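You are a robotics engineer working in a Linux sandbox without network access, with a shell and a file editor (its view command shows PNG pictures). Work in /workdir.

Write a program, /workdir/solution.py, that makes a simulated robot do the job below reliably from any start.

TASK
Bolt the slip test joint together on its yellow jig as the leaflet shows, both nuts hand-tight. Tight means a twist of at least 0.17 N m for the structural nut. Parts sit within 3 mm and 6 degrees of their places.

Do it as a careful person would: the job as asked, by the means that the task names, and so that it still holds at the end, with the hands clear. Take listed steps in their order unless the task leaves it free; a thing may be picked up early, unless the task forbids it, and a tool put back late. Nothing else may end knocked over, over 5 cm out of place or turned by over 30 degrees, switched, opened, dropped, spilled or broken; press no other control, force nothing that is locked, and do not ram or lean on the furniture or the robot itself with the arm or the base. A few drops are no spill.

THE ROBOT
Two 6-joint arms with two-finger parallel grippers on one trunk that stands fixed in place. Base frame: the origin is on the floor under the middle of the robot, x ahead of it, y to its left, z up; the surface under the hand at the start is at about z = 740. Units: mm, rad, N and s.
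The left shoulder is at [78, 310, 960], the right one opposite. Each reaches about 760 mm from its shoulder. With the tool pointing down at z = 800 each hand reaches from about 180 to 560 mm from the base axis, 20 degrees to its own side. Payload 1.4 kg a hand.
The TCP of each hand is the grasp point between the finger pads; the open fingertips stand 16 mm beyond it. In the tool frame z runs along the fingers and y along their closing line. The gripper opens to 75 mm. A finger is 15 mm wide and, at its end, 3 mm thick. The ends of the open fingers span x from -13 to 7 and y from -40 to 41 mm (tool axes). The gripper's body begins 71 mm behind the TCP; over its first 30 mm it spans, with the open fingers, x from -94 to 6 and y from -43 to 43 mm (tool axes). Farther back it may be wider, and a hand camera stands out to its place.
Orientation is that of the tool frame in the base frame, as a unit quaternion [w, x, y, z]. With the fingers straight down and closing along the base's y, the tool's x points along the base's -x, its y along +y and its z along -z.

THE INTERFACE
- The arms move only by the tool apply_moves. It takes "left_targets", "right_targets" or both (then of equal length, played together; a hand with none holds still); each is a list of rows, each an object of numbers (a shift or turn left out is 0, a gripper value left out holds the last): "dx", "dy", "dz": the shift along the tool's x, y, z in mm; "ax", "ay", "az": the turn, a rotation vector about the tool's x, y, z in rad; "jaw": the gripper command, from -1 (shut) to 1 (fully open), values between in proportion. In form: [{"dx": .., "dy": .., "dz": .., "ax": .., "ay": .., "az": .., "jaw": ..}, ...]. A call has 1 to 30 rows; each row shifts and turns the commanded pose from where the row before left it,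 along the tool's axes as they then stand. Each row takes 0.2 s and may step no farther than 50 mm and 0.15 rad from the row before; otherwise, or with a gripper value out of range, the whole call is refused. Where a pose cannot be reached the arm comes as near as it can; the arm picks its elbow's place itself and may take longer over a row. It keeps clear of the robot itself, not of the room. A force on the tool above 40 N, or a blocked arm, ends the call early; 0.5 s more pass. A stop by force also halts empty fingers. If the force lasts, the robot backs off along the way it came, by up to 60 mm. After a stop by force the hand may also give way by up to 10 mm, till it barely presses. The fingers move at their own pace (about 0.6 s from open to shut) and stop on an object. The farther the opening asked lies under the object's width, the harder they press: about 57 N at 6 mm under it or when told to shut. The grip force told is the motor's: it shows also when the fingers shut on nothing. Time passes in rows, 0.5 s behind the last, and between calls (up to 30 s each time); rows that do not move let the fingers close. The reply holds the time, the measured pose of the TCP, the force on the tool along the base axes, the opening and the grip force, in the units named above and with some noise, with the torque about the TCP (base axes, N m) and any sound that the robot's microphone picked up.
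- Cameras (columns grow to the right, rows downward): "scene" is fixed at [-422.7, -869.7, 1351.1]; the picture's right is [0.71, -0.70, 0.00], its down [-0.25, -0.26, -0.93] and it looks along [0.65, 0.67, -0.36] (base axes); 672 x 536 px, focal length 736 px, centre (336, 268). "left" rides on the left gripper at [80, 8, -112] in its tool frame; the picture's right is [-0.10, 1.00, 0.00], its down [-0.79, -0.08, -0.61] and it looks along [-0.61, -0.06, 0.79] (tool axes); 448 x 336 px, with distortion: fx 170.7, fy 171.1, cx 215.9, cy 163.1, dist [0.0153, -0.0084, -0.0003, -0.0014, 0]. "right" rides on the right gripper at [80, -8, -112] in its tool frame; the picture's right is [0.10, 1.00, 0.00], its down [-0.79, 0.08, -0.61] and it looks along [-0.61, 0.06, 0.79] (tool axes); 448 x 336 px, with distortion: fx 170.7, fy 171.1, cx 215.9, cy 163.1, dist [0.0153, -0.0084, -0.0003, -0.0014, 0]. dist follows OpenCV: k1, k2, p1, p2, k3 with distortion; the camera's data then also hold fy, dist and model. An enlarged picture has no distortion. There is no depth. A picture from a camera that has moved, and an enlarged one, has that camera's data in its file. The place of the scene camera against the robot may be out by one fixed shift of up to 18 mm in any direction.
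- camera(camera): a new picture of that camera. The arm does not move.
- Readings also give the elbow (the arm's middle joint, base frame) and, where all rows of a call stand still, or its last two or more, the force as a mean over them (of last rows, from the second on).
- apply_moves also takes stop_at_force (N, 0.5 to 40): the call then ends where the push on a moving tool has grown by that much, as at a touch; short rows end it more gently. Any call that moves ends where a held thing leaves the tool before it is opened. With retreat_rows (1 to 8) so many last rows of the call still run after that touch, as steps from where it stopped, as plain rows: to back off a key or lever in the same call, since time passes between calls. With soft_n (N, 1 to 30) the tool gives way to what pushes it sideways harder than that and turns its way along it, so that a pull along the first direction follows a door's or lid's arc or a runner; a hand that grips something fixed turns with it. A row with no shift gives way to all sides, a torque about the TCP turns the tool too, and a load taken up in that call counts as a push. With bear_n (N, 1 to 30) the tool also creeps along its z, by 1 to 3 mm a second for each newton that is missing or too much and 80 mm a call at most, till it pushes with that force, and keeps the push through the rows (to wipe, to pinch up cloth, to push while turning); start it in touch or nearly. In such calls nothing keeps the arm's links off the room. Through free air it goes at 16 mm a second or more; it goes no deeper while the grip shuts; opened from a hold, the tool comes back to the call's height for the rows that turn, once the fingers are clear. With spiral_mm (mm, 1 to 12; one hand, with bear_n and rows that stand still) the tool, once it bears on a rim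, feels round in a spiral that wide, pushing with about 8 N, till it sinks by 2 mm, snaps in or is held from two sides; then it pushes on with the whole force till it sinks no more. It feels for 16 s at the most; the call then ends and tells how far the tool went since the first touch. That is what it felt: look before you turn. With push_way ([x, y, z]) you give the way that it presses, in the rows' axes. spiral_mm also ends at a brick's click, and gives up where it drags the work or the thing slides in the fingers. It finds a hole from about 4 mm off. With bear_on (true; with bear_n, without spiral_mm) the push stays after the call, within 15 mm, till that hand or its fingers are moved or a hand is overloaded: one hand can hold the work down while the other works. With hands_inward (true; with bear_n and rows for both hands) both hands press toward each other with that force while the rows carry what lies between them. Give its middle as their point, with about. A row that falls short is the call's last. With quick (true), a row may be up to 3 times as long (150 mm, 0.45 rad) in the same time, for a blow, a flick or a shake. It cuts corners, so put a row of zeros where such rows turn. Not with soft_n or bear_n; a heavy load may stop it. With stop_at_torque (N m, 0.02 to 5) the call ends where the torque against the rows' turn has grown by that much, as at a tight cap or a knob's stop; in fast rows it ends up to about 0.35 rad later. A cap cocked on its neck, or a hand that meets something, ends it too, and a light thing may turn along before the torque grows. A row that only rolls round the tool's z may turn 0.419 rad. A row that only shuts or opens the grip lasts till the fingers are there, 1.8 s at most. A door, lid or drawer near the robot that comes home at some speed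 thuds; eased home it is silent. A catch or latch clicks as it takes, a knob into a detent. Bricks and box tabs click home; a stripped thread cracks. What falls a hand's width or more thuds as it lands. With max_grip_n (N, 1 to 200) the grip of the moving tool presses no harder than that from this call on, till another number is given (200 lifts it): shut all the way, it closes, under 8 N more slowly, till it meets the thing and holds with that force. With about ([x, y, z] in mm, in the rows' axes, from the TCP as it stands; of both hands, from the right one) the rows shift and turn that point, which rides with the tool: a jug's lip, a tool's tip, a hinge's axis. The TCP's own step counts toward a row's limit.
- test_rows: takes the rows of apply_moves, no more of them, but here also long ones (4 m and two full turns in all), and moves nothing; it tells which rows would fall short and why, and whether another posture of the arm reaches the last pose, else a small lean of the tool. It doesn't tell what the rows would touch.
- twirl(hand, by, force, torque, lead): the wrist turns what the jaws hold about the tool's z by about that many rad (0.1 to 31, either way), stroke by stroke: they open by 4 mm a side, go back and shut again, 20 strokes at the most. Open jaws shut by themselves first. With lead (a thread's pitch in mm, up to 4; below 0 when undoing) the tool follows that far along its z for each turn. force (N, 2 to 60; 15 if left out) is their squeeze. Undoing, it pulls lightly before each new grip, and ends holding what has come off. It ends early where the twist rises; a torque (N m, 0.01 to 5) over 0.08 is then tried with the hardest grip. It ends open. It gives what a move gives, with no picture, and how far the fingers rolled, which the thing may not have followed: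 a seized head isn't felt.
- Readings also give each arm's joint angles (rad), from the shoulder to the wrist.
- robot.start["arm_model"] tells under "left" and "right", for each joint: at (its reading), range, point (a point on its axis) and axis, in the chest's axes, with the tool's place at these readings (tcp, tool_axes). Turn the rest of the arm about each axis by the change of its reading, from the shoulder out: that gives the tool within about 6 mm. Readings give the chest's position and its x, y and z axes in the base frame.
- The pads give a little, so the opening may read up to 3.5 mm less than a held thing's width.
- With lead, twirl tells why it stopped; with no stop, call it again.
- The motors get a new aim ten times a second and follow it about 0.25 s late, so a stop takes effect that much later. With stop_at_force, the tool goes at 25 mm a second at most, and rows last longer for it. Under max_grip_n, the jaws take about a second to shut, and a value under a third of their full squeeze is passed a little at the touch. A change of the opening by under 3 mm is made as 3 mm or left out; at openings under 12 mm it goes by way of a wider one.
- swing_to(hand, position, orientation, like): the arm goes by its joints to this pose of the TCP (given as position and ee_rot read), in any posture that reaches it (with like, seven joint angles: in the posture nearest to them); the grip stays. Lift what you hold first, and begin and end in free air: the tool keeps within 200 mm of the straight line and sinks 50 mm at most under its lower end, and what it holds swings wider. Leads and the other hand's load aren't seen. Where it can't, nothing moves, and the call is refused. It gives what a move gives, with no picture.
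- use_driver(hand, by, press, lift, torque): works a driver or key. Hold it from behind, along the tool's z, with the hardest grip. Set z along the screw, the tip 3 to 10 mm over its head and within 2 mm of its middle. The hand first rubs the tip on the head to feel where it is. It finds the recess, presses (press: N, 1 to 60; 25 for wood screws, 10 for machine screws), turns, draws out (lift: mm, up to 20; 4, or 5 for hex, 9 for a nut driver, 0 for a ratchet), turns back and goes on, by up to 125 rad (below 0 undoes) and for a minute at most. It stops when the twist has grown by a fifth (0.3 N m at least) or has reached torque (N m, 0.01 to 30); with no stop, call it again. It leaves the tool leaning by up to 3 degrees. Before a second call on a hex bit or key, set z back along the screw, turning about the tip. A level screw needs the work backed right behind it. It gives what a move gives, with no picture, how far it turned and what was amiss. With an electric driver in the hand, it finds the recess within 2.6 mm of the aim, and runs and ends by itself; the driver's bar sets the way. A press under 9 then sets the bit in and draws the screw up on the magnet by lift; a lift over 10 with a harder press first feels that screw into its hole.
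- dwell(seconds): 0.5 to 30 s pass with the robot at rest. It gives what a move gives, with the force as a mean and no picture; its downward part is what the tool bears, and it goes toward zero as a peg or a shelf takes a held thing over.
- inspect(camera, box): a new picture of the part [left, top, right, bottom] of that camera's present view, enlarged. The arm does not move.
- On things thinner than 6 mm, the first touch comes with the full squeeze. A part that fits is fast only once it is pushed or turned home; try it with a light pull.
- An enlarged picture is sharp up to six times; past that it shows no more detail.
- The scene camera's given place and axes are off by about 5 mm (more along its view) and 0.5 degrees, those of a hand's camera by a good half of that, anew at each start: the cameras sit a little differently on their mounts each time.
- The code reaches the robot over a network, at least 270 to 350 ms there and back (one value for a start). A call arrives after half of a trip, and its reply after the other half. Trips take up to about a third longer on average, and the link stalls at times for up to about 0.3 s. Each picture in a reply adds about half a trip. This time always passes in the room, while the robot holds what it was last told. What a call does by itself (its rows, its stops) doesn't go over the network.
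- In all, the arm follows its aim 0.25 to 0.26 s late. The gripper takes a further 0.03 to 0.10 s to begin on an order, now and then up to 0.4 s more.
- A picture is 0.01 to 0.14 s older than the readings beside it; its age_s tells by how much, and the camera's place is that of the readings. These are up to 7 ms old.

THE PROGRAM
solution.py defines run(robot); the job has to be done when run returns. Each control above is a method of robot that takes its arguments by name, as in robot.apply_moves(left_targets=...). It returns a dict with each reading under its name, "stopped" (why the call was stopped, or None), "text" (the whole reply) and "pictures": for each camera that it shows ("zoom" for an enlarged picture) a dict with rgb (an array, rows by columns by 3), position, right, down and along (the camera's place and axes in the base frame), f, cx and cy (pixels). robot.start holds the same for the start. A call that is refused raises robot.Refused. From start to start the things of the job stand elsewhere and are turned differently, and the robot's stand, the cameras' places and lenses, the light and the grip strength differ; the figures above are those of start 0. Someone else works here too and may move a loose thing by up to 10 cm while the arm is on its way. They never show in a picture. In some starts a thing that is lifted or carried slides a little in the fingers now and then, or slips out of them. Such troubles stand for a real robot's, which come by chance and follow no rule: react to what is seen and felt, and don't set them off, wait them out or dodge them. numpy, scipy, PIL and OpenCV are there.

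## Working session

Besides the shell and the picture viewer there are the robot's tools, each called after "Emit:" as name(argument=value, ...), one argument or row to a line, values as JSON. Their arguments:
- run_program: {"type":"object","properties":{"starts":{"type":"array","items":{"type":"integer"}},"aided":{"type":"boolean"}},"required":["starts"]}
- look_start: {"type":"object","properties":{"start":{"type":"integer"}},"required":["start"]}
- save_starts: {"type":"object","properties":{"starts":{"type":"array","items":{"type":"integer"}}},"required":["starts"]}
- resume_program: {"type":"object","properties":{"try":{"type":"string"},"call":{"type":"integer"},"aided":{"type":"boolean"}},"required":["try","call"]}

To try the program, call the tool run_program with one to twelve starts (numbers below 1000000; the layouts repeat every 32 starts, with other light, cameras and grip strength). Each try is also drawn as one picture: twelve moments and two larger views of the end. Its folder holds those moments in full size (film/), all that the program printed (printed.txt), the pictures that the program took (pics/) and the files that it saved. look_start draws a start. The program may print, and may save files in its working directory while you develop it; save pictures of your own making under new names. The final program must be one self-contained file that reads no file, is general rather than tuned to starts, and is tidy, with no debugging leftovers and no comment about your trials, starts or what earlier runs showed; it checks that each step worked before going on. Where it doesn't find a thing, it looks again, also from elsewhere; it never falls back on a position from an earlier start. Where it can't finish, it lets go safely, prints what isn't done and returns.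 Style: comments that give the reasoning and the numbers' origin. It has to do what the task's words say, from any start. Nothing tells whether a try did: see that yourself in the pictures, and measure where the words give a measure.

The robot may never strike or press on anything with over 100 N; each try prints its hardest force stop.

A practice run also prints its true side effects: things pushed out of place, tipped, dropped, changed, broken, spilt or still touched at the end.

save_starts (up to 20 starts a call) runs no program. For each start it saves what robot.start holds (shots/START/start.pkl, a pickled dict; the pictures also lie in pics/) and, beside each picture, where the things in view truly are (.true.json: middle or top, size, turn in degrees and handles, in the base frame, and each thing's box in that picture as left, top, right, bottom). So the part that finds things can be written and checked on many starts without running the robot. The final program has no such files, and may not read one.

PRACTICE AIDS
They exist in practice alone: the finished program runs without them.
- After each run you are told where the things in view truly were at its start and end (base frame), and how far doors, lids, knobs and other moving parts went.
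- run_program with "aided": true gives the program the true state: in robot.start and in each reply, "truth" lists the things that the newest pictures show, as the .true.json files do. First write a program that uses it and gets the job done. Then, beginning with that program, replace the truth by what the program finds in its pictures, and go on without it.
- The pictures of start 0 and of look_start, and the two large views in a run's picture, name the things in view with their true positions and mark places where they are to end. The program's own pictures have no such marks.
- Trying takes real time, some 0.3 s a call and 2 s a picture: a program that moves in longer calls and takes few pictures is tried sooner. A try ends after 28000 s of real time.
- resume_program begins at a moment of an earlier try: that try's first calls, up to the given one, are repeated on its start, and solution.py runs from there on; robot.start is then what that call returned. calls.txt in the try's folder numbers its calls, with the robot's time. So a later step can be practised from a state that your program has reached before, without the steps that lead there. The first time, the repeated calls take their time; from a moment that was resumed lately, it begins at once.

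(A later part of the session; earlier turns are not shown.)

```bash
cd /workdir; cat src/h_plan.py
```

```text
# ---------------------------------------------------------------------------
# Choosing grasps. Most places are too far for a hand that points straight down,
# so every heading and tilt is weighed by its reach and by the room round it.
# ---------------------------------------------------------------------------

LEAST_MARGIN = 0.01  # rad
TILTS = np.r_[-30:30:10, 30:45:5, 45:67:3] * DEG
ROUND = np.arange(0, 360, 10) * DEG
ENDWISE = (np.pi / 2, -np.pi / 2)
PAD = np.array([(x, 0, z) for x in np.linspace(-7.5, 6.5, 15) for z in np.linspace(-10, 16, 27)])


def hand_points(opening):
    """Points on the fingertips, on the rest of the fingers, and on the hand with its camera and wrist."""
    def fingers(levels, count):
        rings = [[np.interp(-z, -FINGER[:, 0], finger_rings(opening, side)[:, k, axis]) for axis in range(3)]
                 for side in (1, -1) for z in levels for k in range(4)]
        rings = np.reshape(rings, (-1, 4, 3))
        return np.linspace(rings[:, :2], rings[:, [3, 2]], count).reshape(-1, 3)

    def grid(xs, ys, zs):
        return np.array([(x, y, z) for x in xs for y in ys for z in zs], float)

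    camera = grid((-13, 13), (-21, 0, 21), (-13, 0, 13)) @ about(1, -38 * DEG).T + [86, 0, -120]
    return (fingers((16, 12, 8, 3, -3), 3), fingers((-11, -20, -30, -42, -56, -71), 5),
            np.vstack([grid(range(-94, 7, 20), (-43, -21, 0, 21, 43), (-71, -101)), camera,
                       grid((10, 30, 50), (-10, 10), (-120, -135)),
                       grid((-84, -44, -4), (-40, 0, 40), (-165, -205))]))


class Grip:
    """Ways to hold a part across one of its widths: tool poses in the part's frame, each with a cost.

    The hand may come askew by some pairs of a turn and a lean (degrees): the fingers
    then line the part up as they close.
    """

    def __init__(self, kind, width, opening, ways, turns=(), leans=()):
        self.width, self.opening = width, opening
        self.skews = np.array([(a, b) for a in (0, *turns, *np.negative(turns))
                               for b in (0, *leans, *np.negative(leans))]) * DEG
        shut = np.vstack(hand_points(width))
        ways = [(T, cost) for T, cost in ways if not kind.shape.contains(apply(T, shut), 0.5).any()]
        self.tools = np.array([T for T, _ in ways])
        self.costs = np.array([cost for _, cost in ways])


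def rim_grasp(heading, tilt, thickness, corner, along=0.0):
    """The pads' middle on the sides of a flat part, with their lowest corner at a height over its underside."""
    R = hand_turn(heading, tilt)
    pad = PAD @ R.T
    height = corner - pad[:, 2].min()
    touch = pad[np.abs(pad[:, 2] + height - thickness / 2) <= thickness / 2].mean(0)
    return pose([-touch[0], along - touch[1], height], R)


def axis_grasp(heading, tilt, height, depth):
    """A point of the pads, so deep beyond the TCP, on a bolt's axis."""
    return pose([0, 0, height], hand_turn(heading, tilt)) @ pose([0, 0, -depth])


def plate_grips(kind, thickness, corners):
    """With the fingers wide, so that they may come askew, or else narrow for a plate that lies close to another."""
    def ways(extra):
        return [(rim_grasp(heading, tilt, thickness, corner, along), extra + cost + (along / 22) ** 2)
                for heading in ENDWISE for tilt in TILTS for along in (0, 15, -15, 30, -30) for corner, cost in corners]

    return [Grip(kind, 50, 74, ways(0), (7, 14, 21)), Grip(kind, 50, 59, ways(2), (6,))]


def lying_ways(heights, depth=11.5):
    return [(axis_grasp(heading, tilt * DEG, height, depth), 0) for heading in ENDWISE
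            for tilt in range(-180, 180, 4) for height in heights]


# The hand's height is good to about 2 mm, so thin parts are taken with the pads' corner below them
# where there is room. The shallower grasps serve on a flat surface, or at the end of the arm's reach.
NUT_GRIP = Grip(NUT, 24, 44, [(rim_grasp(heading, tilt, 13, 3), 0) for heading in ROUND[::6] for tilt in TILTS[:-2]],
                (8, 16, 24))
GRIPS = {
    WASHER: [Grip(WASHER, 30, 50, [(rim_grasp(heading, tilt, 4, corner), cost) for heading in ROUND
                                   for tilt in TILTS[:-4] for corner, cost in ((-3.5, 0), (0, 3))])],
    NUT: [NUT_GRIP],
    COVER: plate_grips(COVER, 6, ((-3, 0), (0.5, 2))),
    PULL: plate_grips(PULL, 10, ((-1, 0), (1.5, 0.5))),
    BOLT: [Grip(BOLT, 16, 32, [(axis_grasp(heading, tilt, height, depth), cost) for heading in ROUND for tilt in TILTS
                               for height, depth, cost in ((32, 4, 0), (43, 6, 0.4), (50, 10, 2), (52, 13, 5))], (4,))],
}
LYING_GRIPS = {
    BOLT: [Grip(BOLT, 16, 32, lying_ways((24, 34, 44)), (10, 20), (10,)),
           Grip(BOLT, 27.7, 42, lying_ways((5,)), (10, 20), (10, 20))],
    NUT: [Grip(NUT, 27.7, 44, lying_ways((6.5,), 9), (10, 20), (10,))],
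}
# From how high over its seat a part may be let go, where the fingers have no room lower down.
DROPS = {WASHER: 6, NUT: 0, COVER: 5, PULL: 3, BOLT: 3}


def grips_at(kind, T):
    return LYING_GRIPS.get(kind, GRIPS[kind]) if T[2, 2] < 0.5 else GRIPS[kind]


def hover(tools):
    """Where the hand takes its first look at a grasp: above it and, if tilted, a little short of it."""
    return poses(tools[..., :3, 3] + 60 * UP - tools[..., :3, 2] * [35, 35, 0], tools[..., :3, :3])


def room(ground, tools, opening, spare=0):
    """How far (mm) the hand could sink from each of some poses, with so much to spare at its sides."""
    least = np.full(len(tools), np.inf)
    for points, reach, gap in zip(hand_points(opening), (2, 4, 6), (0, 3, 4)):
        world = np.float32(points) @ np.float32(tools[:, :3, :3]).transpose(0, 2, 1) + np.float32(tools[:, None, :3, 3])
        least = np.minimum(least, (world[..., 2] - ground.under(world, reach + spare)).min(1) - gap)
    return least


def strain(arm, ground, tools, opening, rise=0.0):
    """The cost of some tool poses that may be raised by so much; endless where they can't be had."""
    cost = np.full(len(tools), np.inf)
    index = np.flatnonzero((np.abs(tools[:, 2, 1]) < 0.4) & (tools[:, 2, 2] < -0.35))
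    margin = np.minimum(arm.margin(tools[index]), arm.margin(hover(tools[index])))
    index, margin = index[margin > LEAST_MARGIN], margin[margin > LEAST_MARGIN]
    # The surfaces' heights are known to a millimetre, and a fingertip may brush them.
    lack = -room(ground, tools[index], opening) - 1
    index, margin, lack = index[lack <= rise], margin[lack <= rise], lack[lack <= rise]
    cramped = room(ground, tools[index], opening, 4) < -np.maximum(lack, 0) - 2
    # Beyond 40 degrees or so the camera sees flat parts too nearly edge on.
    tilt = -np.arcsin(tools[index, 2, 0])
    cost[index] = (0.3 / margin) ** 2 + cramped + ((tilt - 20 * DEG) / (35 * DEG)) ** 2
    return cost


def skewed(tools, skew):
    """Tool poses turned about the upright, and leant sideways, at the fingertips."""
    tips = tools[..., :3, 3] + 11 * tools[..., :3, 2]
    R = about(2, skew[0]) @ rotation(skew[1] * unit(np.cross(tools[..., :3, 1], UP) + 1e-9)) @ tools[..., :3, :3]
    return poses(tips - 11 * R[..., 2], R)


def taking(arm, ground, grip, T):
    """For each way to hold a part, the cost of taking it at a pose, and the skew that this needs."""
    costs = np.array([strain(arm, ground, skewed(T @ grip.tools, skew), grip.opening) + skew @ skew / (15 * DEG) ** 2
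                      for skew in grip.skews])
    return costs.min(0) + grip.costs, grip.skews[costs.argmin(0)]


def stroking(arm, ground, tools, axis):
    """The cost and the angle of the best clockwise stroke, of up to half a turn, from each of some tool poses."""
    angles = np.arange(0, 181, 15) * DEG
    costs = np.maximum.accumulate([strain(arm, ground, turned(tools, -angle, axis), NUT_GRIP.opening) for angle in angles])
    costs, angles = costs[2:] + 8 / angles[2:, None], angles[2:]
    return costs.min(0), angles[costs.argmin(0)]


def leaving(arm, ground, kind, T, grasps, width):
    """For some ways to hold a part, the cost of leaving it at a pose, and the turn about its axis for that."""
    turns = poses(np.zeros(3), about(2, ROUND if kind is NUT else ROUND[::36 // kind.alike]))
    costs = np.array([strain(arm, ground, T @ turn @ grasps, NUT_GRIP.opening if kind is NUT else width + 10, DROPS[kind])
                      for turn in turns])
    if kind is NUT:
        # It has to be turned by a flat before it is let go.
        costs = np.max([np.roll(costs, step, 0) for step in range(7)], 0)
    return costs.min(0), turns[costs.argmin(0)]


class Move:
    """One arm takes a part in one way, for its seat or else for a stop on the mat."""

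    def __init__(self, cost, part, arm, grip, way, skew, stop=None):
        self.cost, self.part, self.arm, self.grip, self.skew, self.stop = cost, part, arm, grip, skew, stop
        self.grasp = grip.tools[way]

    @property
    def tool(self):
        return skewed(self.part.pose @ self.grasp, self.skew)


def free_stops(ground, kind, jig):
    """Poses on the mat in front of the jig at which a part would lie free."""
    patch = np.mgrid[-70:71:10, -70:71:10, :1].reshape(3, -1).T
    places = [place for place in apply(jig.pose, [(x, y, 2) for x in (-210, -150) for y in (-80, 0, 80)])
              if ground.under(place + patch, 6).max() < TABLE + 4]
    return [pose(place, yaw) @ stance for place in places for stance in kind.stances
            for yaw in np.arange(0, 2 * np.pi / (kind.alike if stance[2, 2] > 0.5 else 1) - 0.01, np.pi / 3)]


def plan(arms, ground, parts, seat, jig):
    """The first move of the easiest way to get one of some like parts to a seat, or None."""
    kind = parts[0].kind
    first = {(part, arm, grip): taking(arm, ground, grip, part.pose)
             for part in parts for arm in arms for grip in grips_at(kind, part.pose)}
    first = {key: value for key, value in first.items() if np.isfinite(value[0]).any()}

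    @cache
    def last(arm, grip):
        # Fitting a part takes a steadier hand than picking it up.
        return 1.5 * leaving(arm, ground, kind, seat, grip.tools, grip.width)[0]

    def moves(onward, stop=None):
        for (part, arm, grip), (cost, skews) in first.items():
            total = cost + onward(arm, grip)
            way = total.argmin()
            yield Move(total[way], part, arm, grip, way, skews[way], stop)

    options = list(moves(last))
    if options and min(move.cost for move in options) > 6:
        for stop in free_stops(ground, kind, jig):
            # A stop from which the seat can't be reached still beats leaving the part where it is.
            rest = min(200, *((strain(arm, ground, stop @ grip.tools, grip.opening) + grip.costs + last(arm, grip)).min()
                             for arm in arms for grip in grips_at(kind, stop)))
            options += moves(lambda arm, grip: 2.6 + rest + strain(arm, ground, stop @ grip.tools, grip.width + 10), stop)
    return min((move for move in options if np.isfinite(move.cost)), key=lambda move: move.cost, default=None)


HOOK_OPENING = 40.0  # both fingers then fit between the rack's rails


def hook(arms, ground, part):
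    """For a plate out of easy reach: a cost, an arm, and a tool pose (in the plate's frame) behind its far side."""
    away = 0.0 if part.pose[0, 0] > 0 else np.pi
    top = part.kind.corners[:, 2].max()
    tools = []
    for tilt in TILTS[TILTS > 0]:
        R = hand_turn(0, tilt)
        for corner in (-2, 1):
            # The finger's sloping front edge passes the plate's upper edge by 5 mm.
            place = np.array([30 + (top - corner) * np.tan(tilt), 0, corner]) - R @ [6.5, 0, 16]
            tools.append(pose(turn=away) @ pose(place, R))
    tools = np.array(tools)
    costs = np.array([strain(arm, ground, part.pose @ tools, HOOK_OPENING) for arm in arms])
    which, way = np.unravel_index(costs.argmin(), costs.shape)
    return costs.min(), arms[which], tools[way]
```

```bash
cd /workdir; cat src/i_work.py
```

```text
# ---------------------------------------------------------------------------
# Moving about, looking for things, and carrying them.
# ---------------------------------------------------------------------------

NEEDED = {BOLT: 2, WASHER: 4, COVER: 2, PULL: 2, NUT: 2}
REACHABLE = (240, 840, -600, 600)
# The upper half of a hand camera's picture, which the fingers leave free, in three enlargements.
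TILES = ((116, 1, 316, 151), (18, 1, 218, 151), (214, 1, 414, 151))


class Setback(Exception):
    """A step didn't work out, and the job goes on from a new look at things."""


class Worker:
    def __init__(self, robot):
        belief = Belief()
        self.scene = Scene(belief)
        self.arms = self.right, self.left = [Arm(robot, side, belief) for side in ("right", "left")]
        self.out = None  # the arm that is over the table; the other one waits aside
        self.checked = []
        self.jig = self.last_seen = None

    def ground(self, but=None):
        ground = Ground([thing for thing in self.scene.things if thing is not but])
        if self.jig:
            # Beyond the plates' rack, other people's things may lie about.
            ground.fence(self.jig.pose[1, 3] + 465, TABLE + 70)
        return ground

    # -- moving about ---------------------------------------------------------------------------

    def travel(self, arm, goal, opening=None):
        """Goes by the joints, on the lowest arch that clears everything."""
        if self.out not in (None, arm):
            self.park()
        self.out = arm
        ground = self.ground()
        share = np.linspace(0, 1, 40)[:, None]
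        start, end = (arm.chain.joints(T)[0] for T in (arm.pose, goal))
        direct = arm.chain.forward(start + share * (end - start))[0]
        inward = unit((arm.chain.base - direct[:, :3, 3]) * [1, 1, 0])
        ends = [np.linalg.norm(direct[:, :3, 3] - direct[k, :3, 3], axis=1) for k in (0, -1)]
        options = []
        for up, back in ((0, 0), (20, 10), (45, 25), (40, 70), (80, 50), (120, 90)):
            path = poses(direct[:, :3, 3] + np.sin(np.pi * share) ** 0.6 * (up * UP + back * inward), direct[:, :3, :3])
            free = room(ground, path, max(arm.opening, opening or 0), 6)
            if arm.held:
                load = apply(arm.in_hand, arm.held.corners) @ path[:, :3, :3].transpose(0, 2, 1) + path[:, None, :3, 3]
                free = np.minimum(free, (load[..., 2] - ground.under(load, 14)).min(1))
            # Near its ends the way can't be roomier than they are.
            wanted = np.minimum(22, np.minimum(free[0] + 0.2 * ends[0], free[-1] + 0.2 * ends[1]) - 4)
            margin = arm.margin(path)
            options.append((max((wanted - free).max(), 0) + 100 * (margin.min() < min(0.1, *margin[[0, -1]]) - 0.02), path))
        dbg(" travel", arm.side, goal[:3, 3], [round(float(o[0])) for o in options])  #dbg
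        arm.follow(min(options, key=lambda option: option[0])[1], opening=opening)
        arm.trim()

    def rise(self, arm):
        """Straight up till what is held is off any bolt, and then back a little."""
        start, ground = arm.pose, self.ground()
        free, height = room(ground, start[None], arm.opening, 6)[0], 18
        if arm.held:
            load = apply(start @ arm.in_hand, np.r_[arm.held.corners, arm.held.spots])
            free = min(free, load[:, 2].min() - ground.under(load, 10).max())
            height = max(height, 6 - free)
        if free > 45:
            return
        try:
            arm.glide(shifted(start, height * UP), shifted(hover(start), max(height - 50, 0) * UP), pace=0.45)
            arm.trim()
        except OutOfReach:
            pass

    def steer(self, arm, goal, heights, look, tolerance):
        """Comes down to goal(height) for one height after another, with a look at each.

        Joints that turn back stick and slip. So a miss is made up for on the next step down,
        and at the last height by a small hop.
        """
        for height in heights:
            arm.glide(goal(height), pace=0.6 if height > 12 else 0.35)
            look()
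            dbg("  at", float(height), "miss", deg6(arm.miss(goal(height))), "lead", deg6(arm.lead), "F", arm.force)  #dbg
            if arm.miss(goal(height))[2] < -7:
                raise Setback("the hand came down on something")
            arm.trim()
        for _ in range(2):
            if size_of(arm.miss(goal(height))) > tolerance:
                arm.glide(goal(height + 7), goal(height), pace=0.25)
                look()
                dbg("  hop", float(height), "miss", deg6(arm.miss(goal(height))), "lead", deg6(arm.lead), "F", arm.force)  #dbg
                arm.trim(0.5)

    def park(self):
        arm = self.out
        if arm:
            self.travel(arm, pose([270, np.sign(arm.chain.base[1]) * 450, 1000], DOWN), FULLY_OPEN)
            self.out = None

    # -- looking --------------------------------------------------------------------------------

    def take_bearings(self, arm):
        """A whole picture of the fixtures tells how the hand truly stands in this posture."""
        view = arm.photo()
        for fixture in self.scene.fixtures():
            if fixture.kind not in (TUB, LEAFLET) and self.scene.measure(arm, view, fixture, 120) is False:
                self.scene.find_again(arm, view, fixture)
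        return view

    def overlook(self, x, y, arm=None):
        """Takes a hand to where its camera has a place on the table in the upper half of its picture."""
        arm = arm or (self.right if y < 0 else self.left)
        out, tilt = (np.interp(x, (300, 490, 700), values) for values in ((290, 400, 470), (-8, 13, 35)))
        self.travel(arm, pose([out, y, 950], hand_turn(0, tilt * DEG)), FULLY_OPEN)
        if arm not in self.checked and arm.find_fingers():
            self.checked.append(arm)
            dbg("fingers", (arm.mount - arm.stated_mount)[:3, 3])  #dbg
        return arm, self.take_bearings(arm)

    def missing(self):
        return [kind for kind, count in NEEDED.items() if sum(t.kind is kind for t in self.scene.things) < count]

    def scan(self, arm, kinds, fallen=False):
        """Looks for missing parts that lie flat and then, if one may have fallen, for such as lean on something."""
        def look_in(view, fallen):
            self.scene.discover(arm, view, [kind for kind in kinds if kind in self.missing()], REACHABLE, fallen=fallen)

        views = []
        for box in TILES:
            if set(kinds) & set(self.missing()):
                views.append(arm.photo(box))
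                for fixture in self.scene.fixtures():
                    if fixture.kind in (JIG, TRAY):
                        self.scene.measure(arm, views[-1], fixture, 150)
                look_in(views[-1], False)
        for view in views if fallen else ():
            look_in(view, True)

    def find_fixtures(self, kinds, areas, places, arm=None):
        """Looks for some fixtures from the first place, and from the others till the first of them is found."""
        for x, y in places:
            looking, view = self.overlook(x, y, arm)
            for kind in kinds:
                if not self.scene.loose(kind):
                    self.scene.discover(looking, view, [kind], areas[kind], SQUARE)
            if self.scene.loose(kinds[0]):
                break

    def survey(self):
        """The jig is in the middle, bolts, washers and nuts are to its right, and the plates to its left."""
        self.find_fixtures([JIG], {JIG: (370, 730, -270, 270)}, ((490, -100), (490, 100), (650, -100), (650, 100)))
        if not self.scene.loose(JIG):
            raise Setback("the jig is not to be seen")
        self.jig = self.scene.loose(JIG)[0]
        place = self.jig.pose[:2, 3]
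        areas = {kind: round_about(place + offset, 135)
                 for kind, offset in ((TRAY, (0, -260)), (TUB, (50, -490)), (RACK, (0, 270)), (LEAFLET, (180, 0)))}
        for x, y, arm, fixtures, kinds in (
                (490, -260, self.right, (TRAY, TUB), (BOLT, WASHER, NUT)),
                (700, -260, self.right, (TRAY, TUB), (BOLT, WASHER, NUT)),
                (700, -30, self.right, (LEAFLET,), (BOLT, WASHER, NUT)),
                (490, 260, self.left, (RACK,), (COVER, PULL, BOLT)),
                (700, 260, self.left, (RACK, LEAFLET), (COVER, PULL, BOLT))):
            places = [(x + dx, place[1] + y + dy) for dx, dy in ((0, 0), (-90, 70), (90, -70))]
            self.find_fixtures(fixtures, areas, places, arm)
            self.scan(arm, kinds)
        for kind in self.missing():
            self.search(kind)

    def search(self, kind, near=None):
        """Looks for missing parts of a kind from one place after another, beginning near a given one."""
        middle = self.jig.pose[1, 3]
        if near is None:
            near = self.jig.pose[:3, 3] + [0, 260 if kind in (COVER, PULL) else -260, 0]
        places = [(x, middle + y) for y in (-330, -170, 0, 170, 330) for x in (330, 560, 720)]
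        for x, y in [near[:2]] + sorted(places, key=lambda place: np.linalg.norm(place - near[:2])):
            if kind in self.missing():
                self.scan(self.overlook(x, float(np.clip(y, -480, 480)))[0], NEEDED, fallen=True)

    def sight(self, arm, part):
        """A close look at one loose part, and if need be a wider one."""
        if self.scene.measure(arm, arm.close_up(part.corners, 9), part):
            return
        part.loosen(spread(6, 6, 2, 1, 1, 8))
        if not self.scene.measure(arm, arm.close_up(part.corners, 22), part):
            self.last_seen = part.middle
            self.scene.remove(part)
            raise Setback(f"a {part.kind.name} isn't where it was")

    # -- carrying -------------------------------------------------------------------------------

    def close_in(self, arm, part, tool, opening):
        """Brings the open hand to a pose at a part, which is given as a function of where that is seen."""
        kind, planned = part.kind, part.corners

        def look():
            self.sight(arm, part)
            if part.kind is not kind or np.abs(part.corners - planned).max() > 10:
                raise Setback(f"the {part.kind.name} lies otherwise than thought")

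        self.travel(arm, hover(tool()), opening)
        self.take_bearings(arm)
        look()
        self.steer(arm, lambda height: shifted(tool(), height * UP), (16, 0), look, 1.7)

    def take(self, move):
        arm, part, grip = move.arm, move.part, move.grip
        dbg("take", part.kind.name, part.middle, arm.side, "cost", float(move.cost), "ht", ht(move.tool), "skew", move.skew / DEG, "stop" if move.stop is not None else "")  #dbg
        self.close_in(arm, part, lambda: move.tool, grip.opening)
        arm.set_opening(0)
        miss = arm.miss(move.tool)
        dbg("  shut", arm.opening, deg6(miss))  #dbg
        # The pads give, so that a width reads up to 3.5 mm short.
        if not grip.width - 5 < arm.opening < grip.width + 1.5:
            part.loosen(spread(4, 4, 0.5, 0.5, 0.5, 8))
            raise Setback(f"the fingers didn't close on the {part.kind.name}")
        # The fingers centre the part along their closing line only.
        in_hand = shifted(inverse(move.grasp), miss[:3] @ arm.pose[:3, :3] * [1, 0, 1])
        arm.held, arm.in_hand, arm.width = part.kind, in_hand, grip.width
        self.scene.remove(part)
        self.rise(arm)
        self.watch(arm)

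    def watch(self, arm, things=()):
        """A close look at the held part, and at the things that it is to go on. Tells which of these showed."""
        points = [apply(arm.pose @ arm.in_hand, arm.held.corners)] + [t.corners for t in things if t.kind.mass]
        if things and len(points) == 1:
            points.append(apply(self.jig.pose, upright(rectangle(50, 110), 15, 25)))
        for border in (8, 35):
            if arm.has_slipped():
                raise Setback("the part has slipped out of the fingers")
            view = arm.close_up(np.vstack(points), border)
            if arm.find_held(view, [thing.body for thing in self.scene.things]):
                break
            dbg("  HELD NOT SEEN")  #dbg
        return [self.scene.measure(arm, view, thing, 40) for thing in things]

    def let_go(self, arm):
        arm.set_opening(min(arm.opening + 14, FULLY_OPEN))
        arm.held = None
        self.rise(arm)

    def set_down(self, arm, stop):
        """Puts the held part on the mat, to be taken anew."""
        kind = arm.held

        def goal(height):
            return shifted(stop @ inverse(arm.in_hand), height * UP)

        self.travel(arm, hover(goal(0)))
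        self.take_bearings(arm)
        self.steer(arm, goal, (10,), lambda: self.watch(arm), 4)
        arm.glide(goal(max(-2, -room(self.ground(), goal(0)[None], arm.width + 10)[0])), pace=0.2)
        self.let_go(arm)
        self.sight(arm, self.scene.add(kind, stop, spread(3, 3, 0.7, 0.3, 0.3, 5)))

    def put_aside(self, arm):
        """Sets the held part down where that is easiest, or else right under the hand."""
        ground, T = self.ground(), arm.pose @ arm.in_hand
        load = apply(T, arm.held.corners)
        options = [(1e6, shifted(T, (ground.under(load).max() - load[:, 2].min()) * UP))]
        for stop in free_stops(ground, arm.held, self.jig):
            cost, turn = leaving(arm, ground, arm.held, stop, inverse(arm.in_hand)[None], arm.width)
            options.append((cost[0], stop @ turn[0]))
        dbg("put aside", float(min(o[0] for o in options)))  #dbg
        self.set_down(arm, min(options, key=lambda option: option[0])[1])

    def slide_nearer(self, part):
        """Hooks the fingers behind a plate, and draws it toward the robot as far as the way is free."""
        cost, arm, tool = hook(self.arms, self.ground(), part)
        toward = -part.pose[:3, 0] * np.sign(part.pose[0, 0])
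        others = self.ground(part)
        near_side = apply(part.pose, np.mgrid[:1, -60:61:5, :1].reshape(3, -1).T) + 25 * toward
        ways = np.arange(0, 151, 5)
        blocked = others.under(near_side + ways[:, None, None] * toward, 2).max(1) > part.pose[2, 3] + 2
        way = min(ways[blocked], default=150) - 25  # a finger has to fit in front of it
        dbg("slide", part.middle, "cost", float(cost), ht(part.pose @ tool), way)  #dbg
        if not np.isfinite(cost) or way < 30:
            return False
        self.close_in(arm, part, lambda: part.pose @ tool, HOOK_OPENING)
        end = shifted(part.pose @ tool, (way + 5) * toward)
        part.put(shifted(part.pose, way * toward), spread(7, 4, 0.5, 0.3, 0.3, 4))
        arm.glide(end, pace=0.25)
        dbg("  slid miss", deg6(arm.miss(end)), "F", arm.force)  #dbg
        arm.glide(shifted(end, 18 * UP - 6 * toward), hover(end), pace=0.45)
        self.sight(arm, part)
        return True
```

```bash
cd /workdir; cat src/j_job.py; cat ev.sh tail_drop.py rec.py
```

```text
# ---------------------------------------------------------------------------
# The job, as the leaflet has it.
# ---------------------------------------------------------------------------

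POCKET_TOP, BOLT_TOP = 23.2, 70.3  # over the jig's foot
PITCH = 2.0  # of M16
# The task asks for 0.17 N m. Joint friction and side forces blur the torque by about 0.1 N m.
HAND_TIGHT = 0.35
# The chamfers catch a part from 2.5 mm off. One that lands beside them slides away from the shoulder as the
# soft arm presses on, so it is aimed 1 mm short. Later tries add shifts (mm) along the camera's line of sight,
# which is least sure, and then across it.
RETRIES = ((0, 0), (2.5, 0), (-2.5, 0), (0, 0), (4.5, 0), (-4.5, 0), (0, 2.5), (0, -2.5))


class Seat:
    """A part's place on the jig: y along it, the height of the part's underside, and its turn."""

    def __init__(self, kind, y, z, yaw=0.0):
        self.kind, self.y = kind, y
        self.pose = pose([0, y, z], yaw)
        self.rise = (POCKET_TOP if kind is BOLT else BOLT_TOP) - z  # so high over the seat, the part is free


SEATS = [Seat(BOLT, 30, 15), Seat(BOLT, -30, 15), Seat(WASHER, 30, 25), Seat(WASHER, -30, 25), Seat(COVER, 0, 29),
         Seat(PULL, 62, 35, np.pi), Seat(PULL, -62, 35), Seat(COVER, 0, 45),
         Seat(WASHER, 30, 51), Seat(WASHER, -30, 51), Seat(NUT, 30, 55), Seat(NUT, -30, 55)]


class Job(Worker):
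    def __init__(self, robot):
        super().__init__(robot)
        self.fitted, self.done = {}, []
        self.misses = 0  # of the present seat

    def bolts(self, seat):
        """The bolts that a part goes over."""
        return [thing for other, thing in self.fitted.items()
                if other.kind is BOLT and seat.kind is not BOLT and other.y * seat.y >= 0]

    def target(self, seat):
        T = self.jig.pose @ seat.pose
        if seat.kind in (WASHER, NUT):
            T[:2, 3] = apply(self.bolts(seat)[0].pose, [0, 0, 50])[:2]
        return T

    def way_in(self, arm, seat):
        """The cost of fitting the part as it is held, and its turn for that."""
        cost, turn = leaving(arm, self.ground(), seat.kind, self.target(seat), inverse(arm.in_hand)[None], arm.width)
        return cost[0], turn[0]

    def fetch(self, seat):
        """Gets a part into a hand that can bring it to its seat."""
        kind = seat.kind
        for _ in range(6):
            if self.out and self.out.held:
                if np.isfinite(self.way_in(self.out, seat)[0]):
                    return self.out
                self.put_aside(self.out)
            known = self.scene.loose(kind)
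            self.search(kind, self.last_seen)
            self.last_seen = None
            parts = self.scene.loose(kind)
            if not parts:
                raise Setback(f"no {kind.name} is to be seen")
            # A part that was lost goes first, as it may lie on others or in their way.
            found = [part for part in parts if part not in known]
            move = (found and plan(self.arms, self.ground(), found, self.target(seat), self.jig)
                    or plan(self.arms, self.ground(), parts, self.target(seat), self.jig))
            nearest = min(parts, key=lambda part: part.middle[0])
            if kind in (COVER, PULL) and nearest.middle[0] > 520:
                if (move is None or move.cost > (7 if nearest.middle[0] > 610 else 14)) and self.slide_nearer(nearest):
                    continue
            if move is None:
                # They may have been mistaken, so they are looked for anew.
                for part in parts:
                    self.scene.remove(part)
                raise Setback(f"no {kind.name} is within reach")
            self.take(move)
            if move.stop is not None:
                self.set_down(move.arm, move.stop)
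        raise Setback(f"no hold on a {kind.name} would do")

    def lower(self, arm, seat):
        """Takes the held part over its bolts or into its pocket: a nut onto the bolt's tip, all else to the seat."""
        cost, turn = self.way_in(arm, seat)
        things = [self.jig] + self.bolts(seat)
        inward = unit((arm.chain.base - self.target(seat)[:3, 3]) * [1, 1, 0])

        def goal(height):
            return shifted(self.target(seat) @ turn @ inverse(arm.in_hand), height * UP)

        def short(height):
            T, (along, across) = goal(height), RETRIES[self.misses % len(RETRIES)]
            return shifted(T, inward + along * np.cross(T[:3, 1], UP) + across * T[:3, 1])

        def look():
            if False in self.watch(arm, things)[:1]:
                self.take_bearings(arm)

        def sinks(aim, heights, enough):
            """Aims ever lower till all of the part is low enough. The arm gives about 1 N for each millimetre."""
            for height in heights:
                arm.glide(*([aim(seat.rise + 3)] if height == heights[0] and aim is short else []), aim(height), pace=0.2)
                self.watch(arm, things)
                T = arm.pose @ arm.in_hand
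                off = T[:3, 3] - self.target(seat)[:3, 3]
                dbg("  lowered to", float(height), "off", off, "lean", lean_of(T) / DEG, "enough", float(enough), "F", arm.force, tru(seat.kind, arm))  #dbg
                if np.hypot(*off[:2]) > 3.8:
                    return False
                if off[2] + lean_of(T) * seat.kind.radius / 2 < enough:
                    return True
            return False

        dbg("offer", seat.kind.name, seat.y, "cost", float(cost), "ht", ht(goal(0)), "margin", arm.margin(goal(seat.rise)))  #dbg
        for bolt in things[1:]:
            bolt.loosen(spread(0.2, 0.2, 0.1, 0.3, 0.3, 1))
        if seat.kind in (COVER, PULL):
            # A plate hides what is under it, so the bolts are first looked at from beside them.
            self.travel(arm, shifted(goal(seat.rise + 30), [-60, 0, 0]))
            self.take_bearings(arm)
            view = arm.close_up(apply(self.jig.pose, upright(rectangle(100, 150), 15, 70)))
            for thing in [self.jig, *self.fitted.values()]:
                self.scene.measure(arm, view, thing, 60)
            arm.glide(goal(seat.rise + 30), pace=0.6)
            arm.trim()
        else:
            self.travel(arm, goal(seat.rise + 34))
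            self.take_bearings(arm)
        look()
        self.steer(arm, short, (seat.rise + 18, seat.rise + 7), look, 1.9)
        back = short(seat.rise + 12)
        if seat.kind is NUT:
            entered = sinks(short, (seat.rise - 4, seat.rise - 8), seat.rise - 1)
        else:
            # Where the fingers have no room lower down, the part slides the last bit by itself.
            drop = max(-1, -room(self.ground(), goal(0)[None], arm.width + 12)[0] + 0.5)
            entered = (sinks(short, (seat.rise - 7, seat.rise - 13), seat.rise - 3)
                       and sinks(goal, (drop, drop - 5), drop + 4.5))
        if not entered:
            self.misses += 1
            arm.glide(back, pace=0.3)
            raise Setback(f"the {seat.kind.name} doesn't go down")

    def on_seat(self, arm, seat, T):
        """Looks, if need be from further back too, whether a part that was let go near a pose lies on its seat."""
        target = self.target(seat)
        period = 2 * np.pi / seat.kind.alike
        target = target @ pose(turn=period * np.round(yaw_of(inverse(target) @ T) / period))
        part = self.scene.add(seat.kind, target, spread(1, 1, 2, 2, 2, 3), self.jig)
        for again in (False, True):
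            if again:
                arm = self.overlook(*target[:2, 3], arm)[0]
                part.put(target, spread(1.5, 1.5, 4, 4, 4, 4), self.jig)
            view = arm.close_up(np.vstack([part.corners] + [bolt.corners for bolt in self.bolts(seat)]), 14)
            for thing in [self.jig] + self.bolts(seat):
                self.scene.measure(arm, view, thing, 60)
            seen = self.scene.measure(arm, view, part)
            off = untwist(part.pose @ inverse(target), target[:3, 3])
            dbg("confirm", seat.kind.name, seat.y, seen, deg6(off), tru(seat.kind, arm))  #dbg
            if seen and off[2] < 3 and lean_of(part.pose) < 4 * DEG:
                # A bolt's head has only half a millimetre of play in its pocket.
                off *= [0, 0, 0, 0, 0, 1] if seat.kind is BOLT else [1, 1, 0, 0, 0, 1]
                part.put(twist(off, target[:3, 3]) @ target, spread(0.35, 0.35, 0.2, 0.2, 0.2, 1.5), self.jig)
                self.fitted[seat] = part
                return True
        if seen:
            part.put(part.pose, spread(1, 1, 1, 2, 2, 3))
        else:
            self.scene.remove(part)
        return False

    # -- the nuts -------------------------------------------------------------------------------

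    def stroke(self, arm, seat, angle, height):
        """Turns a nut clockwise from a height over its seat. Tells whether the twist stopped it."""
        axis, start = self.target(seat)[:3, 3], arm.wanted
        # Till the thread has taken, the hand leans on the nut by 2 mm of the arm's give.
        sink = np.linspace(0, angle * PITCH / (2 * np.pi), 12) + 2 * (height > seat.rise - 4.5) * (np.arange(12) > 0)
        path = arc(start, turned(start, -angle, axis), -angle, axis)
        path[:, 2, 3] -= sink
        # A stop takes effect 0.25 s late, so the hand goes slowly wherever the nut may come to bear.
        pace = 0.3 if height - sink[-1] < 0.7 else 0.7 if height > seat.rise - 4.5 else 1.2
        try:
            arm.follow(path, pace, stop_at_torque=HAND_TIGHT)
        except Halted as halt:
            if "torque" not in str(halt):
                raise
            return True
        dbg("  stroke", angle / DEG, "miss", deg6(arm.miss(path[-1])), "F", arm.force, "M", arm.torque)  #dbg
        return False

    def note_nut(self, seat, height, yaw):
        T = pose(self.target(seat)[:3, 3] + height * UP, yaw)
        self.fitted[seat].put(T, spread(0.4, 0.4, 0.7, 1, 1, 4), self.jig)

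    def nut_height(self, seat):
        return self.fitted[seat].pose[2, 3] - self.target(seat)[2, 3]

    def look_at_nut(self, arm, seat):
        nut, cover = self.fitted[seat], self.fitted[SEATS[7]]
        view = arm.close_up(np.r_[nut.corners, cover.corners], 6)
        for thing in (cover, self.bolts(seat)[0]):
            self.scene.measure(arm, view, thing, 60)
        seen = self.scene.measure(arm, view, nut)
        dbg("  nut", seen, nut.pose[:3, 3] - self.target(seat)[:3, 3], "lean", lean_of(nut.pose) / DEG, "yaw", yaw_of(nut.pose) / DEG, tru(NUT, arm), tru(JIG, arm))  #dbg

    def start_nut(self, arm, seat):
        """Gives the nut on the bolt's tip its first stroke. Come what may, it is then let go and not pulled at."""
        T = arm.pose @ arm.in_hand
        height, before = T[2, 3] - self.target(seat)[2, 3], arm.pose
        angle = stroking(arm, self.ground(), before[None], self.target(seat)[:3, 3])[1][0]
        arm.held = None
        self.fitted[seat] = self.scene.add(NUT, T, spread(1, 1, 1, 1, 1, 1))
        try:
            self.stroke(arm, seat, angle, height)
        finally:
            self.note_nut(seat, min(height, seat.rise - 2.5), yaw_of(arm.pose @ inverse(before) @ T))
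        arm.set_opening(NUT_GRIP.opening)

    def run_down(self, seat):
        """Turns a started nut down stroke by stroke, since no hand reaches the bolts upright enough to twirl it."""
        nut = self.fitted[seat]

        def best_stroke(arm, turns=(0,)):
            grasps = np.concatenate([pose(turn=turn) @ NUT_GRIP.tools for turn in turns])
            tools = pose(nut.pose[:3, 3], yaw_of(nut.pose)) @ grasps
            costs, angles = stroking(arm, self.ground(nut), tools, nut.pose[:3, 3])
            return costs.min(), grasps[costs.argmin()], angles[costs.argmin()]

        def tool(height=0):
            return pose(nut.pose[:3, 3] + height * UP, yaw_of(nut.pose)) @ grasp

        arm = min(self.arms, key=lambda arm: best_stroke(arm, ROUND[:6:2])[0] + 0.6 * (arm is not self.out))
        at_nut = arm is self.out and np.linalg.norm(arm.pose[:3, 3] - nut.middle) < 25
        stops = 0
        # The thread is under eight turns long, and a stroke is at least a flat.
        for _ in range(48):
            cost, grasp, angle = best_stroke(arm)
            dbg(" regrip", arm.side, ht(tool()), "cost", float(cost), angle / DEG)  #dbg
            if not np.isfinite(cost):
                raise Setback("the nut is out of reach")
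            if at_nut:
                back = wrap(yaw_of(tool() @ inverse(arm.wanted)) - np.pi / 2) + np.pi / 2
                arm.follow(arc(arm.wanted, tool(1), back, nut.pose[:3, 3]), 1.4)
                self.look_at_nut(arm, seat)
                arm.trim(0.5)
                dbg("  back, miss", deg6(arm.miss(tool())))  #dbg
                if size_of(arm.miss(tool())) > 2:
                    arm.glide(tool())
            else:
                if self.out:
                    self.rise(self.out)
                self.travel(arm, hover(tool()), NUT_GRIP.opening)
                self.take_bearings(arm)
                self.look_at_nut(arm, seat)
                self.steer(arm, tool, (22, 0), lambda: self.look_at_nut(arm, seat), 2)
                at_nut = True
            arm.set_opening(0)
            dbg("  shut", arm.opening, deg6(arm.miss(tool())), "F", arm.force, "M", arm.torque)  #dbg
            if arm.opening < NUT_GRIP.width - 5:
                self.last_seen = nut.middle
                self.scene.remove(self.fitted.pop(seat))
                raise Setback("the nut is not on its bolt")
            height, yaw, before = self.nut_height(seat), yaw_of(nut.pose), arm.pose
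            stopped = self.stroke(arm, seat, angle, height)
            turn = wrap(yaw_of(arm.pose @ inverse(before)) + np.pi / 2) - np.pi / 2
            self.note_nut(seat, height + turn * PITCH / (2 * np.pi), yaw + turn)
            arm.set_opening(NUT_GRIP.opening)
            dbg("  turned", turn / DEG, stopped)  #dbg
            # It is tight when it sits on its washer, and a fresh grip meets the twist again at once.
            stops = (stops + 1 if -turn < 15 * DEG else 1) if stopped else 0
            if stops >= 2 and self.nut_height(seat) < 1.8:
                self.rise(arm)
                self.look_at_nut(arm, seat)  #dbg
                return
            if stops >= 4:
                raise Setback("the nut jams on its thread")
        raise Setback("the nut doesn't run down")

    # -- the whole job --------------------------------------------------------------------------

    def fit_part(self, seat):
        if seat not in self.fitted:
            arm = self.fetch(seat)
            self.lower(arm, seat)
            if seat.kind is NUT:
                self.start_nut(arm, seat)
            else:
                T = arm.pose @ arm.in_hand
                self.let_go(arm)
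                if not self.on_seat(arm, seat, T):
                    raise Setback(f"the {seat.kind.name} is not on its seat")
        if seat.kind is NUT:
            self.run_down(seat)

    def recover(self, seat):
        """Gets the hand clear after a setback, and takes note of a part that has slipped out."""
        arm = self.out
        if arm is None:
            return
        T = None
        if arm.held:
            arm.set_opening(0)
            if arm.has_slipped():
                T, arm.held = arm.pose @ arm.in_hand, None
                self.last_seen = T[:3, 3]
        if not arm.held and arm.opening < FULLY_OPEN - 5:
            arm.set_opening(min(arm.opening + 14, FULLY_OPEN))
        self.rise(arm)
        if T is not None and seat.kind is not NUT and np.hypot(*(T - self.target(seat))[:2, 3]) < 12:
            self.on_seat(arm, seat, T)

    def work(self):
        self.survey()
        for seat in SEATS:
            if seat in self.fitted: self.done.append(seat); continue  #dbg
            checkpoint(self)  #dbg
            self.misses, trouble = 0, None
            for _ in range(12):
                try:
                    if trouble:
                        self.recover(seat)
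                    self.fit_part(seat)
                    break
                except (Setback, Halted) as setback:
                    dbg("SETBACK", setback)  #dbg
                    trouble = setback
            else:
                raise trouble
            self.done.append(seat)

    def stand_back(self):
        """Leaves nothing in the hands, and takes them away from the work."""
        for _ in range(3):
            try:
                if self.out and self.out.held and not self.out.has_slipped():
                    self.rise(self.out)
                    self.put_aside(self.out)
                elif self.out and len(self.done) < len(SEATS):
                    self.let_go(self.out)
                return self.park()
            except (Setback, Halted):
                continue


def run(robot):
    job = Job(robot)
    restore(job)  #dbg
    try:
        job.work()
    except (Setback, Halted, robot.Refused) as reason:
        print(f"Stopped: {reason}. Not done:", ", ".join(seat.kind.name for seat in SEATS if seat not in job.done))
    job.stand_back()
# ev.sh RUN_START [from] [to]: the main events of a try
grep "SETBACK\|DROPPED\| new \|CHECKPOINT\|put aside\|slide \[\|stop$\|NOT SEEN\|tumbled\|again?" runs/$1/dbg.txt | grep -v "SETBACK dropped" | awk -v a=${2:-26} -v b=${3:-9999} '$1>=a && $1<=b {$2="";print}' | sed 's/\.[0-9]*,/,/g; s/\.[0-9]*\]/]/; s/CHECKPOINT/CK/; s/SETBACK/!/' | cut -c1-90 | uniq -f1 | tr '\n' ';'; echo
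# ---- lets parts fall on purpose, to practise the recovery (development only)
_RNG=None;_DROPPED=set();_send=Arm.send;_take=Worker.take;_PLAN={}
def _take2(job,move):
    global _RNG
    if _RNG is None: _RNG=np.random.default_rng(int(abs(_R.start['left_position'][0]*1000+_R.start['right_position'][1]*77)))
    n=len(job.fitted);_PLAN.clear()
    if n not in _DROPPED and _RNG.random()<.75: _PLAN.update(z=move.tool[2,3]+_RNG.uniform(35,60),later=int(_RNG.choice([0,0,1,1,1])),share=_RNG.uniform(.15,.7))
    _DROPPED.add(n);_take(job,move)
def _send2(arm,aims,opening=None,**o):
    if arm.held and _PLAN and len(aims)>4 and opening is None:
        if _PLAN['later']: _PLAN['later']-=1;_PLAN['z']=None
        else:
            k=int(_PLAN['share']*len(aims)) if _PLAN['z'] is None else next((i for i,a in enumerate(aims) if a[2,3]>_PLAN['z']),len(aims)-2)
            k=max(k-2,1);_PLAN.clear();_send(arm,aims[:k]);_send(arm,aims[k:k+3],min(arm.opening+25,75));_send(arm,[arm.aim],0)
            dbg('DROPPED',arm.held.name,arm.pose[:3,3]);raise Halted('dropped')
    _send(arm,aims,opening,**o)
Worker.take=_take2;Arm.send=_send2
def _short_run(job,seat): job.rise(job.out)
Job.run_down=_short_run
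# ---- recording wrapper (development only)
import pickle as _pk, time as _tm, traceback as _tb, os as _os
_RESUME=None
class _Rec:
    def __init__(s,robot):
        s._r=robot;s.start=robot.start;s.Refused=robot.Refused;s.t=0.;s.truth=[];s.n0=0
        if _RESUME:
            s.ck=_pk.load(open(_RESUME,'rb'));s.start=s.ck['start'];s.n0=s.ck['call']
            for p in s.start['pictures'].values(): p['rgb']=np.full((336,448,3),99,np.uint8)
        s.log=[('start',{},s._slim(s.start))]
    def _slim(s,r):
        r=dict(r)
        if 'pictures' in r: r['pictures']={k:{a:b for a,b in p.items() if a!='rgb'} for k,p in r['pictures'].items()}
        return r
    def __getattr__(s,name):
        f=getattr(s._r,name)
        def call(**kw):
            r=f(**kw);s.log.append((name,kw,s._slim(r)));s.t=r.get('time_s',s.t)
            if r.get('pictures'): s.truth=r.get('truth',[])
            return r
        return call
_LOGF=None;_R=None
def dbg(*a):
    _LOGF.write('%3d %6.1f '%(_R.n0+len(_R.log)-1,_R.t)+' '.join(str(np.round(x,2).tolist()) if isinstance(x,(np.ndarray,float)) else str(x) for x in a)+'\n');_LOGF.flush()
def deg6(v): return np.round(np.asarray(v)/[1,1,1,DEG,DEG,DEG],1)
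def chi(r): H,P,s,C=r.lesson;return float(np.sqrt(s@np.linalg.solve(P,s)))
def tru(kind,arm):
    c=[t for t in _R.truth if kind.name in t['name'] and 'board' not in t['name'] and 'centre' in t]
    if not c: return ''
    t=min(c,key=lambda t:np.linalg.norm(t['centre']-arm.pose[:3,3]));return 'TRUE %s y%s t%s'%([int(v) for v in t['centre']],int(t['yaw']),t.get('tilt'))
_run=run
def run(robot):
    global _LOGF,_R
    _LOGF=open('dbg.txt','w');_R=_Rec(robot);t=_tm.time();c=_tm.process_time()
    try: _run(_R)
    finally:
        dbg('end; real %.0f s, cpu %.0f s'%(_tm.time()-t,_tm.process_time()-c));_pk.dump(_R.log,open('rec.pkl','wb'))
def ht(T): return '%d/%d'%(np.degrees(np.arctan2(-T[0,1],T[1,1])),-np.degrees(np.arcsin(T[2,0])))
_KINDS={k.name:k for k in (JIG,TRAY,RACK,TUB,LEAFLET,BOLT,WASHER,NUT,COVER,PULL)}
def checkpoint(job):
    S=job.scene;al=S.things+S.spares;ix=lambda t:None if t is None else al.index(t);n=_R.n0+len(_R.log)-1
    d=dict(mean=S.belief.mean,cov=np.float64(S.belief.covariance),n=len(S.things),things=[(t.kind.name,t.block,t.origin,ix(t.base)) for t in al],call=n,
           fitted={SEATS.index(s):ix(t) for s,t in job.fitted.items()},out=job.out and job.out.side,jig=ix(job.jig),
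           arms=[{k:v for k,v in a.__dict__.items() if k not in('robot','belief','chain','wide','held')} for a in job.arms],start=_R.log[0][2])
    dbg('CHECKPOINT',len(job.fitted))
    if len(job.fitted) in (0,5,10): _pk.dump(d,open('ck%d.pkl'%len(job.fitted),'wb'))
def restore(job):
    if not _RESUME: return
    d=_R.ck;S=job.scene;al=[Thing(S.belief) for _ in d['things']];S.belief.mean,S.belief.covariance=d['mean'],d['cov']
    for t,(k,b,o,base) in zip(al,d['things']): t.kind,t.block,t.origin,t.base=_KINDS[k],b,o,None if base is None else al[base]
    S.things,S.spares=al[:d['n']],al[d['n']:];job.fitted={SEATS[k]:al[v] for k,v in d['fitted'].items()};job.jig=al[d['jig']]
    for a,v in zip(job.arms,d['arms']): a.__dict__.update(v)
    job.out=next((a for a in job.arms if a.side==d['out']),None);job.checked=list(job.arms);job.survey=lambda:None
```

```bash
cd /workdir; cat t50.py; grep -n "" runs/014_start113/dbg.txt | awk -F: '{ $1=""; print }' | awk '$1>=455 && $1<=505' | grep -v "measure\|identify" | cut -c1-220
```

```text
from dev import *
L=run_log(sys.argv[1]);ims=[load(L[int(k)][2]['file'])['rgb'] for k in sys.argv[3:]]
sheet(ims,int(sys.argv[2]));print([i.shape for i in ims])
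 455 1124.9  travel left [507.54, 352.28, 831.23] [0, 0, 100, 0, 100, 100]
 460 1135.1   at 16.0 miss [-1.3, -0.6, -1.7, -0.2, 0.4, -0.3] lead [0.1, -1.7, 1.5, -0.2, -0.3, 0.0] F [0.4, 1.6, 2.2]
 462 1138.1   at 0.0 miss [-0.1, -0.6, -0.7, 0.2, 0.2, -0.3] lead [-0.8, -1.4, 0.8, -0.4, -0.0, -0.0] F [-2.4, -1.4, 2.6]
 463 1141.6   shut 49.5 [0.6, -0.1, -1.0, 0.3, -0.0, -0.1]
 466 1146.2 DROPPED cover plate [506.53, 335.92, 817.57]
 466 1146.2 SETBACK dropped
 468 1148.5 slide [864.07, -381.67, 742.94] cost inf 89/9 125
 468 1148.5 SETBACK no cover plate is within reach
 469 1151.0  travel left [419.84, 310.15, 950.0] [0, 0, 0, 0, 0, 0]
 472 1156.3   new cover plate q 0.82 [512.71, 309.92, 762.13] 9.0 0.04 
 472 1156.3 take cover plate [512.71, 309.92, 762.13] left cost 3.75 ht -71/44 skew [7.0, 0.0] 
 472 1156.3  travel left [502.5, 339.68, 832.05] [0, 0, 0, 0, 0, 0]
 477 1172.2   at 16.0 miss [-1.5, -0.2, -0.9, 0.0, 0.4, 0.2] lead [0.5, -0.9, 0.9, -0.4, -0.3, -0.1] F [-1.9, -0.7, 1.5]
 479 1175.2   at 0.0 miss [-0.2, -0.5, 0.5, 0.1, 0.3, 0.1] lead [-0.7, -0.6, 0.4, -0.3, -0.0, 0.0] F [0.8, 0.6, 1.5]
 480 1178.5   shut 49.5 [0.9, -0.2, 0.5, 0.2, -0.3, 0.0]
 482 1181.0    held q 0.74 n 442 [-2.9, 0.1, 2.3, -1.0, 0.4, -0.1] slide 0.3 *
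 482 1181.0    held q 0.75 n 445 [-3.5, -0.1, 3.1, -1.1, 0.3, -0.2] slide 3 
 482 1181.0 offer cover plate 0 cost 2.02 ht -90/45 margin 0.55
 482 1181.0  travel left [489.61, 59.45, 852.66] [5, 0, 0, 0, 0, 0]
 487 1190.4    held q 0.74 n 320 [-1.0, -0.2, 1.5, -0.2, 0.1, 0.1] slide 0.3 *
 487 1190.4    held q 0.75 n 319 [-1.2, -0.3, 1.9, -0.2, 0.1, 0.1] slide 3 
 489 1192.7    held q 0.75 n 334 [-0.7, -0.1, 1.1, 0.1, -0.1, -0.0] slide 0.3 *
 489 1192.7    held q 0.76 n 335 [-0.9, -0.1, 1.5, 0.1, -0.1, 0.0] slide 3 
 489 1192.7   at 43.3 miss [-1.6, 0.9, 0.4, -0.1, -0.0, -0.1] lead [1.9, -3.6, 4.2, -1.2, -0.3, -0.2] F [-14.1, 2.4, -2.4]
 491 1195.1    held q 0.76 n 350 [-0.6, 0.0, 1.0, 0.0, -0.0, -0.2] slide 0.3 *
 491 1195.1    held q 0.77 n 350 [-0.7, 0.0, 1.1, 0.0, -0.0, -0.2] slide 3 
 491 1195.1   at 32.3 miss [-0.8, 0.4, -0.4, -0.1, -0.2, -0.2] lead [0.7, -3.5, 4.5, -1.4, -0.3, -0.3] F [0.3, -0.9, 0.1]
 493 1198.5    held q 0.76 n 365 [-0.3, -0.0, 0.4, -0.1, -0.1, 0.1] slide 0.3 *
 493 1198.5    held q 0.76 n 365 [-0.3, -0.0, 0.5, -0.1, -0.1, 0.1] slide 3 
 493 1198.5   lowered to 18.3 off [-0.1, -0.81, 19.76] lean 0.56 enough 22.3 F [-0.5, -0.3, 0.7] TRUE [550, 51, 809] y-90 t1
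 495 1202.1    held q 0.79 n 299 [-0.0, -0.0, 0.0, 0.1, -0.0, 0.0] slide 0.3 *
 495 1202.1    held q 0.79 n 299 [-0.1, -0.1, 0.0, 0.1, -0.0, 0.0] slide 3 
 495 1202.1   lowered to -1.0 off [0.2, -1.58, 4.52] lean 1.1 enough 3.5 F [-3.1, 1.3, 3.8] TRUE [550, 51, 794] y-90 t1
 497 1204.8    held q 0.78 n 287 [-0.0, -0.0, 0.1, 0.1, 0.0, 0.0] slide 0.3 *
 497 1204.8    held q 0.78 n 286 [-0.0, -0.0, 0.1, 0.1, 0.0, 0.0] slide 3 
 497 1204.8   lowered to -6.0 off [0.73, -2.82, 3.69] lean 1.62 enough 3.5 F [-6.9, 4.2, 8.4] TRUE [551, 51, 794] y-90 t2
 498 1208.6 SETBACK the cover plate doesn't go down
 500 1212.1 offer cover plate 0 cost 2.05 ht -90/45 margin 0.54
 500 1212.1  travel left [489.9, 61.95, 853.22] [0, 0, 0, 0, 0, 0]
 505 1218.6    held q 0.7 n 312 [0.2, -0.1, -0.2, -0.1, 0.1, 0.2] slide 0.3 *
 505 1218.6    held q 0.7 n 313 [0.2, -0.1, -0.3, -0.1, 0.1, 0.2] slide 3 
```

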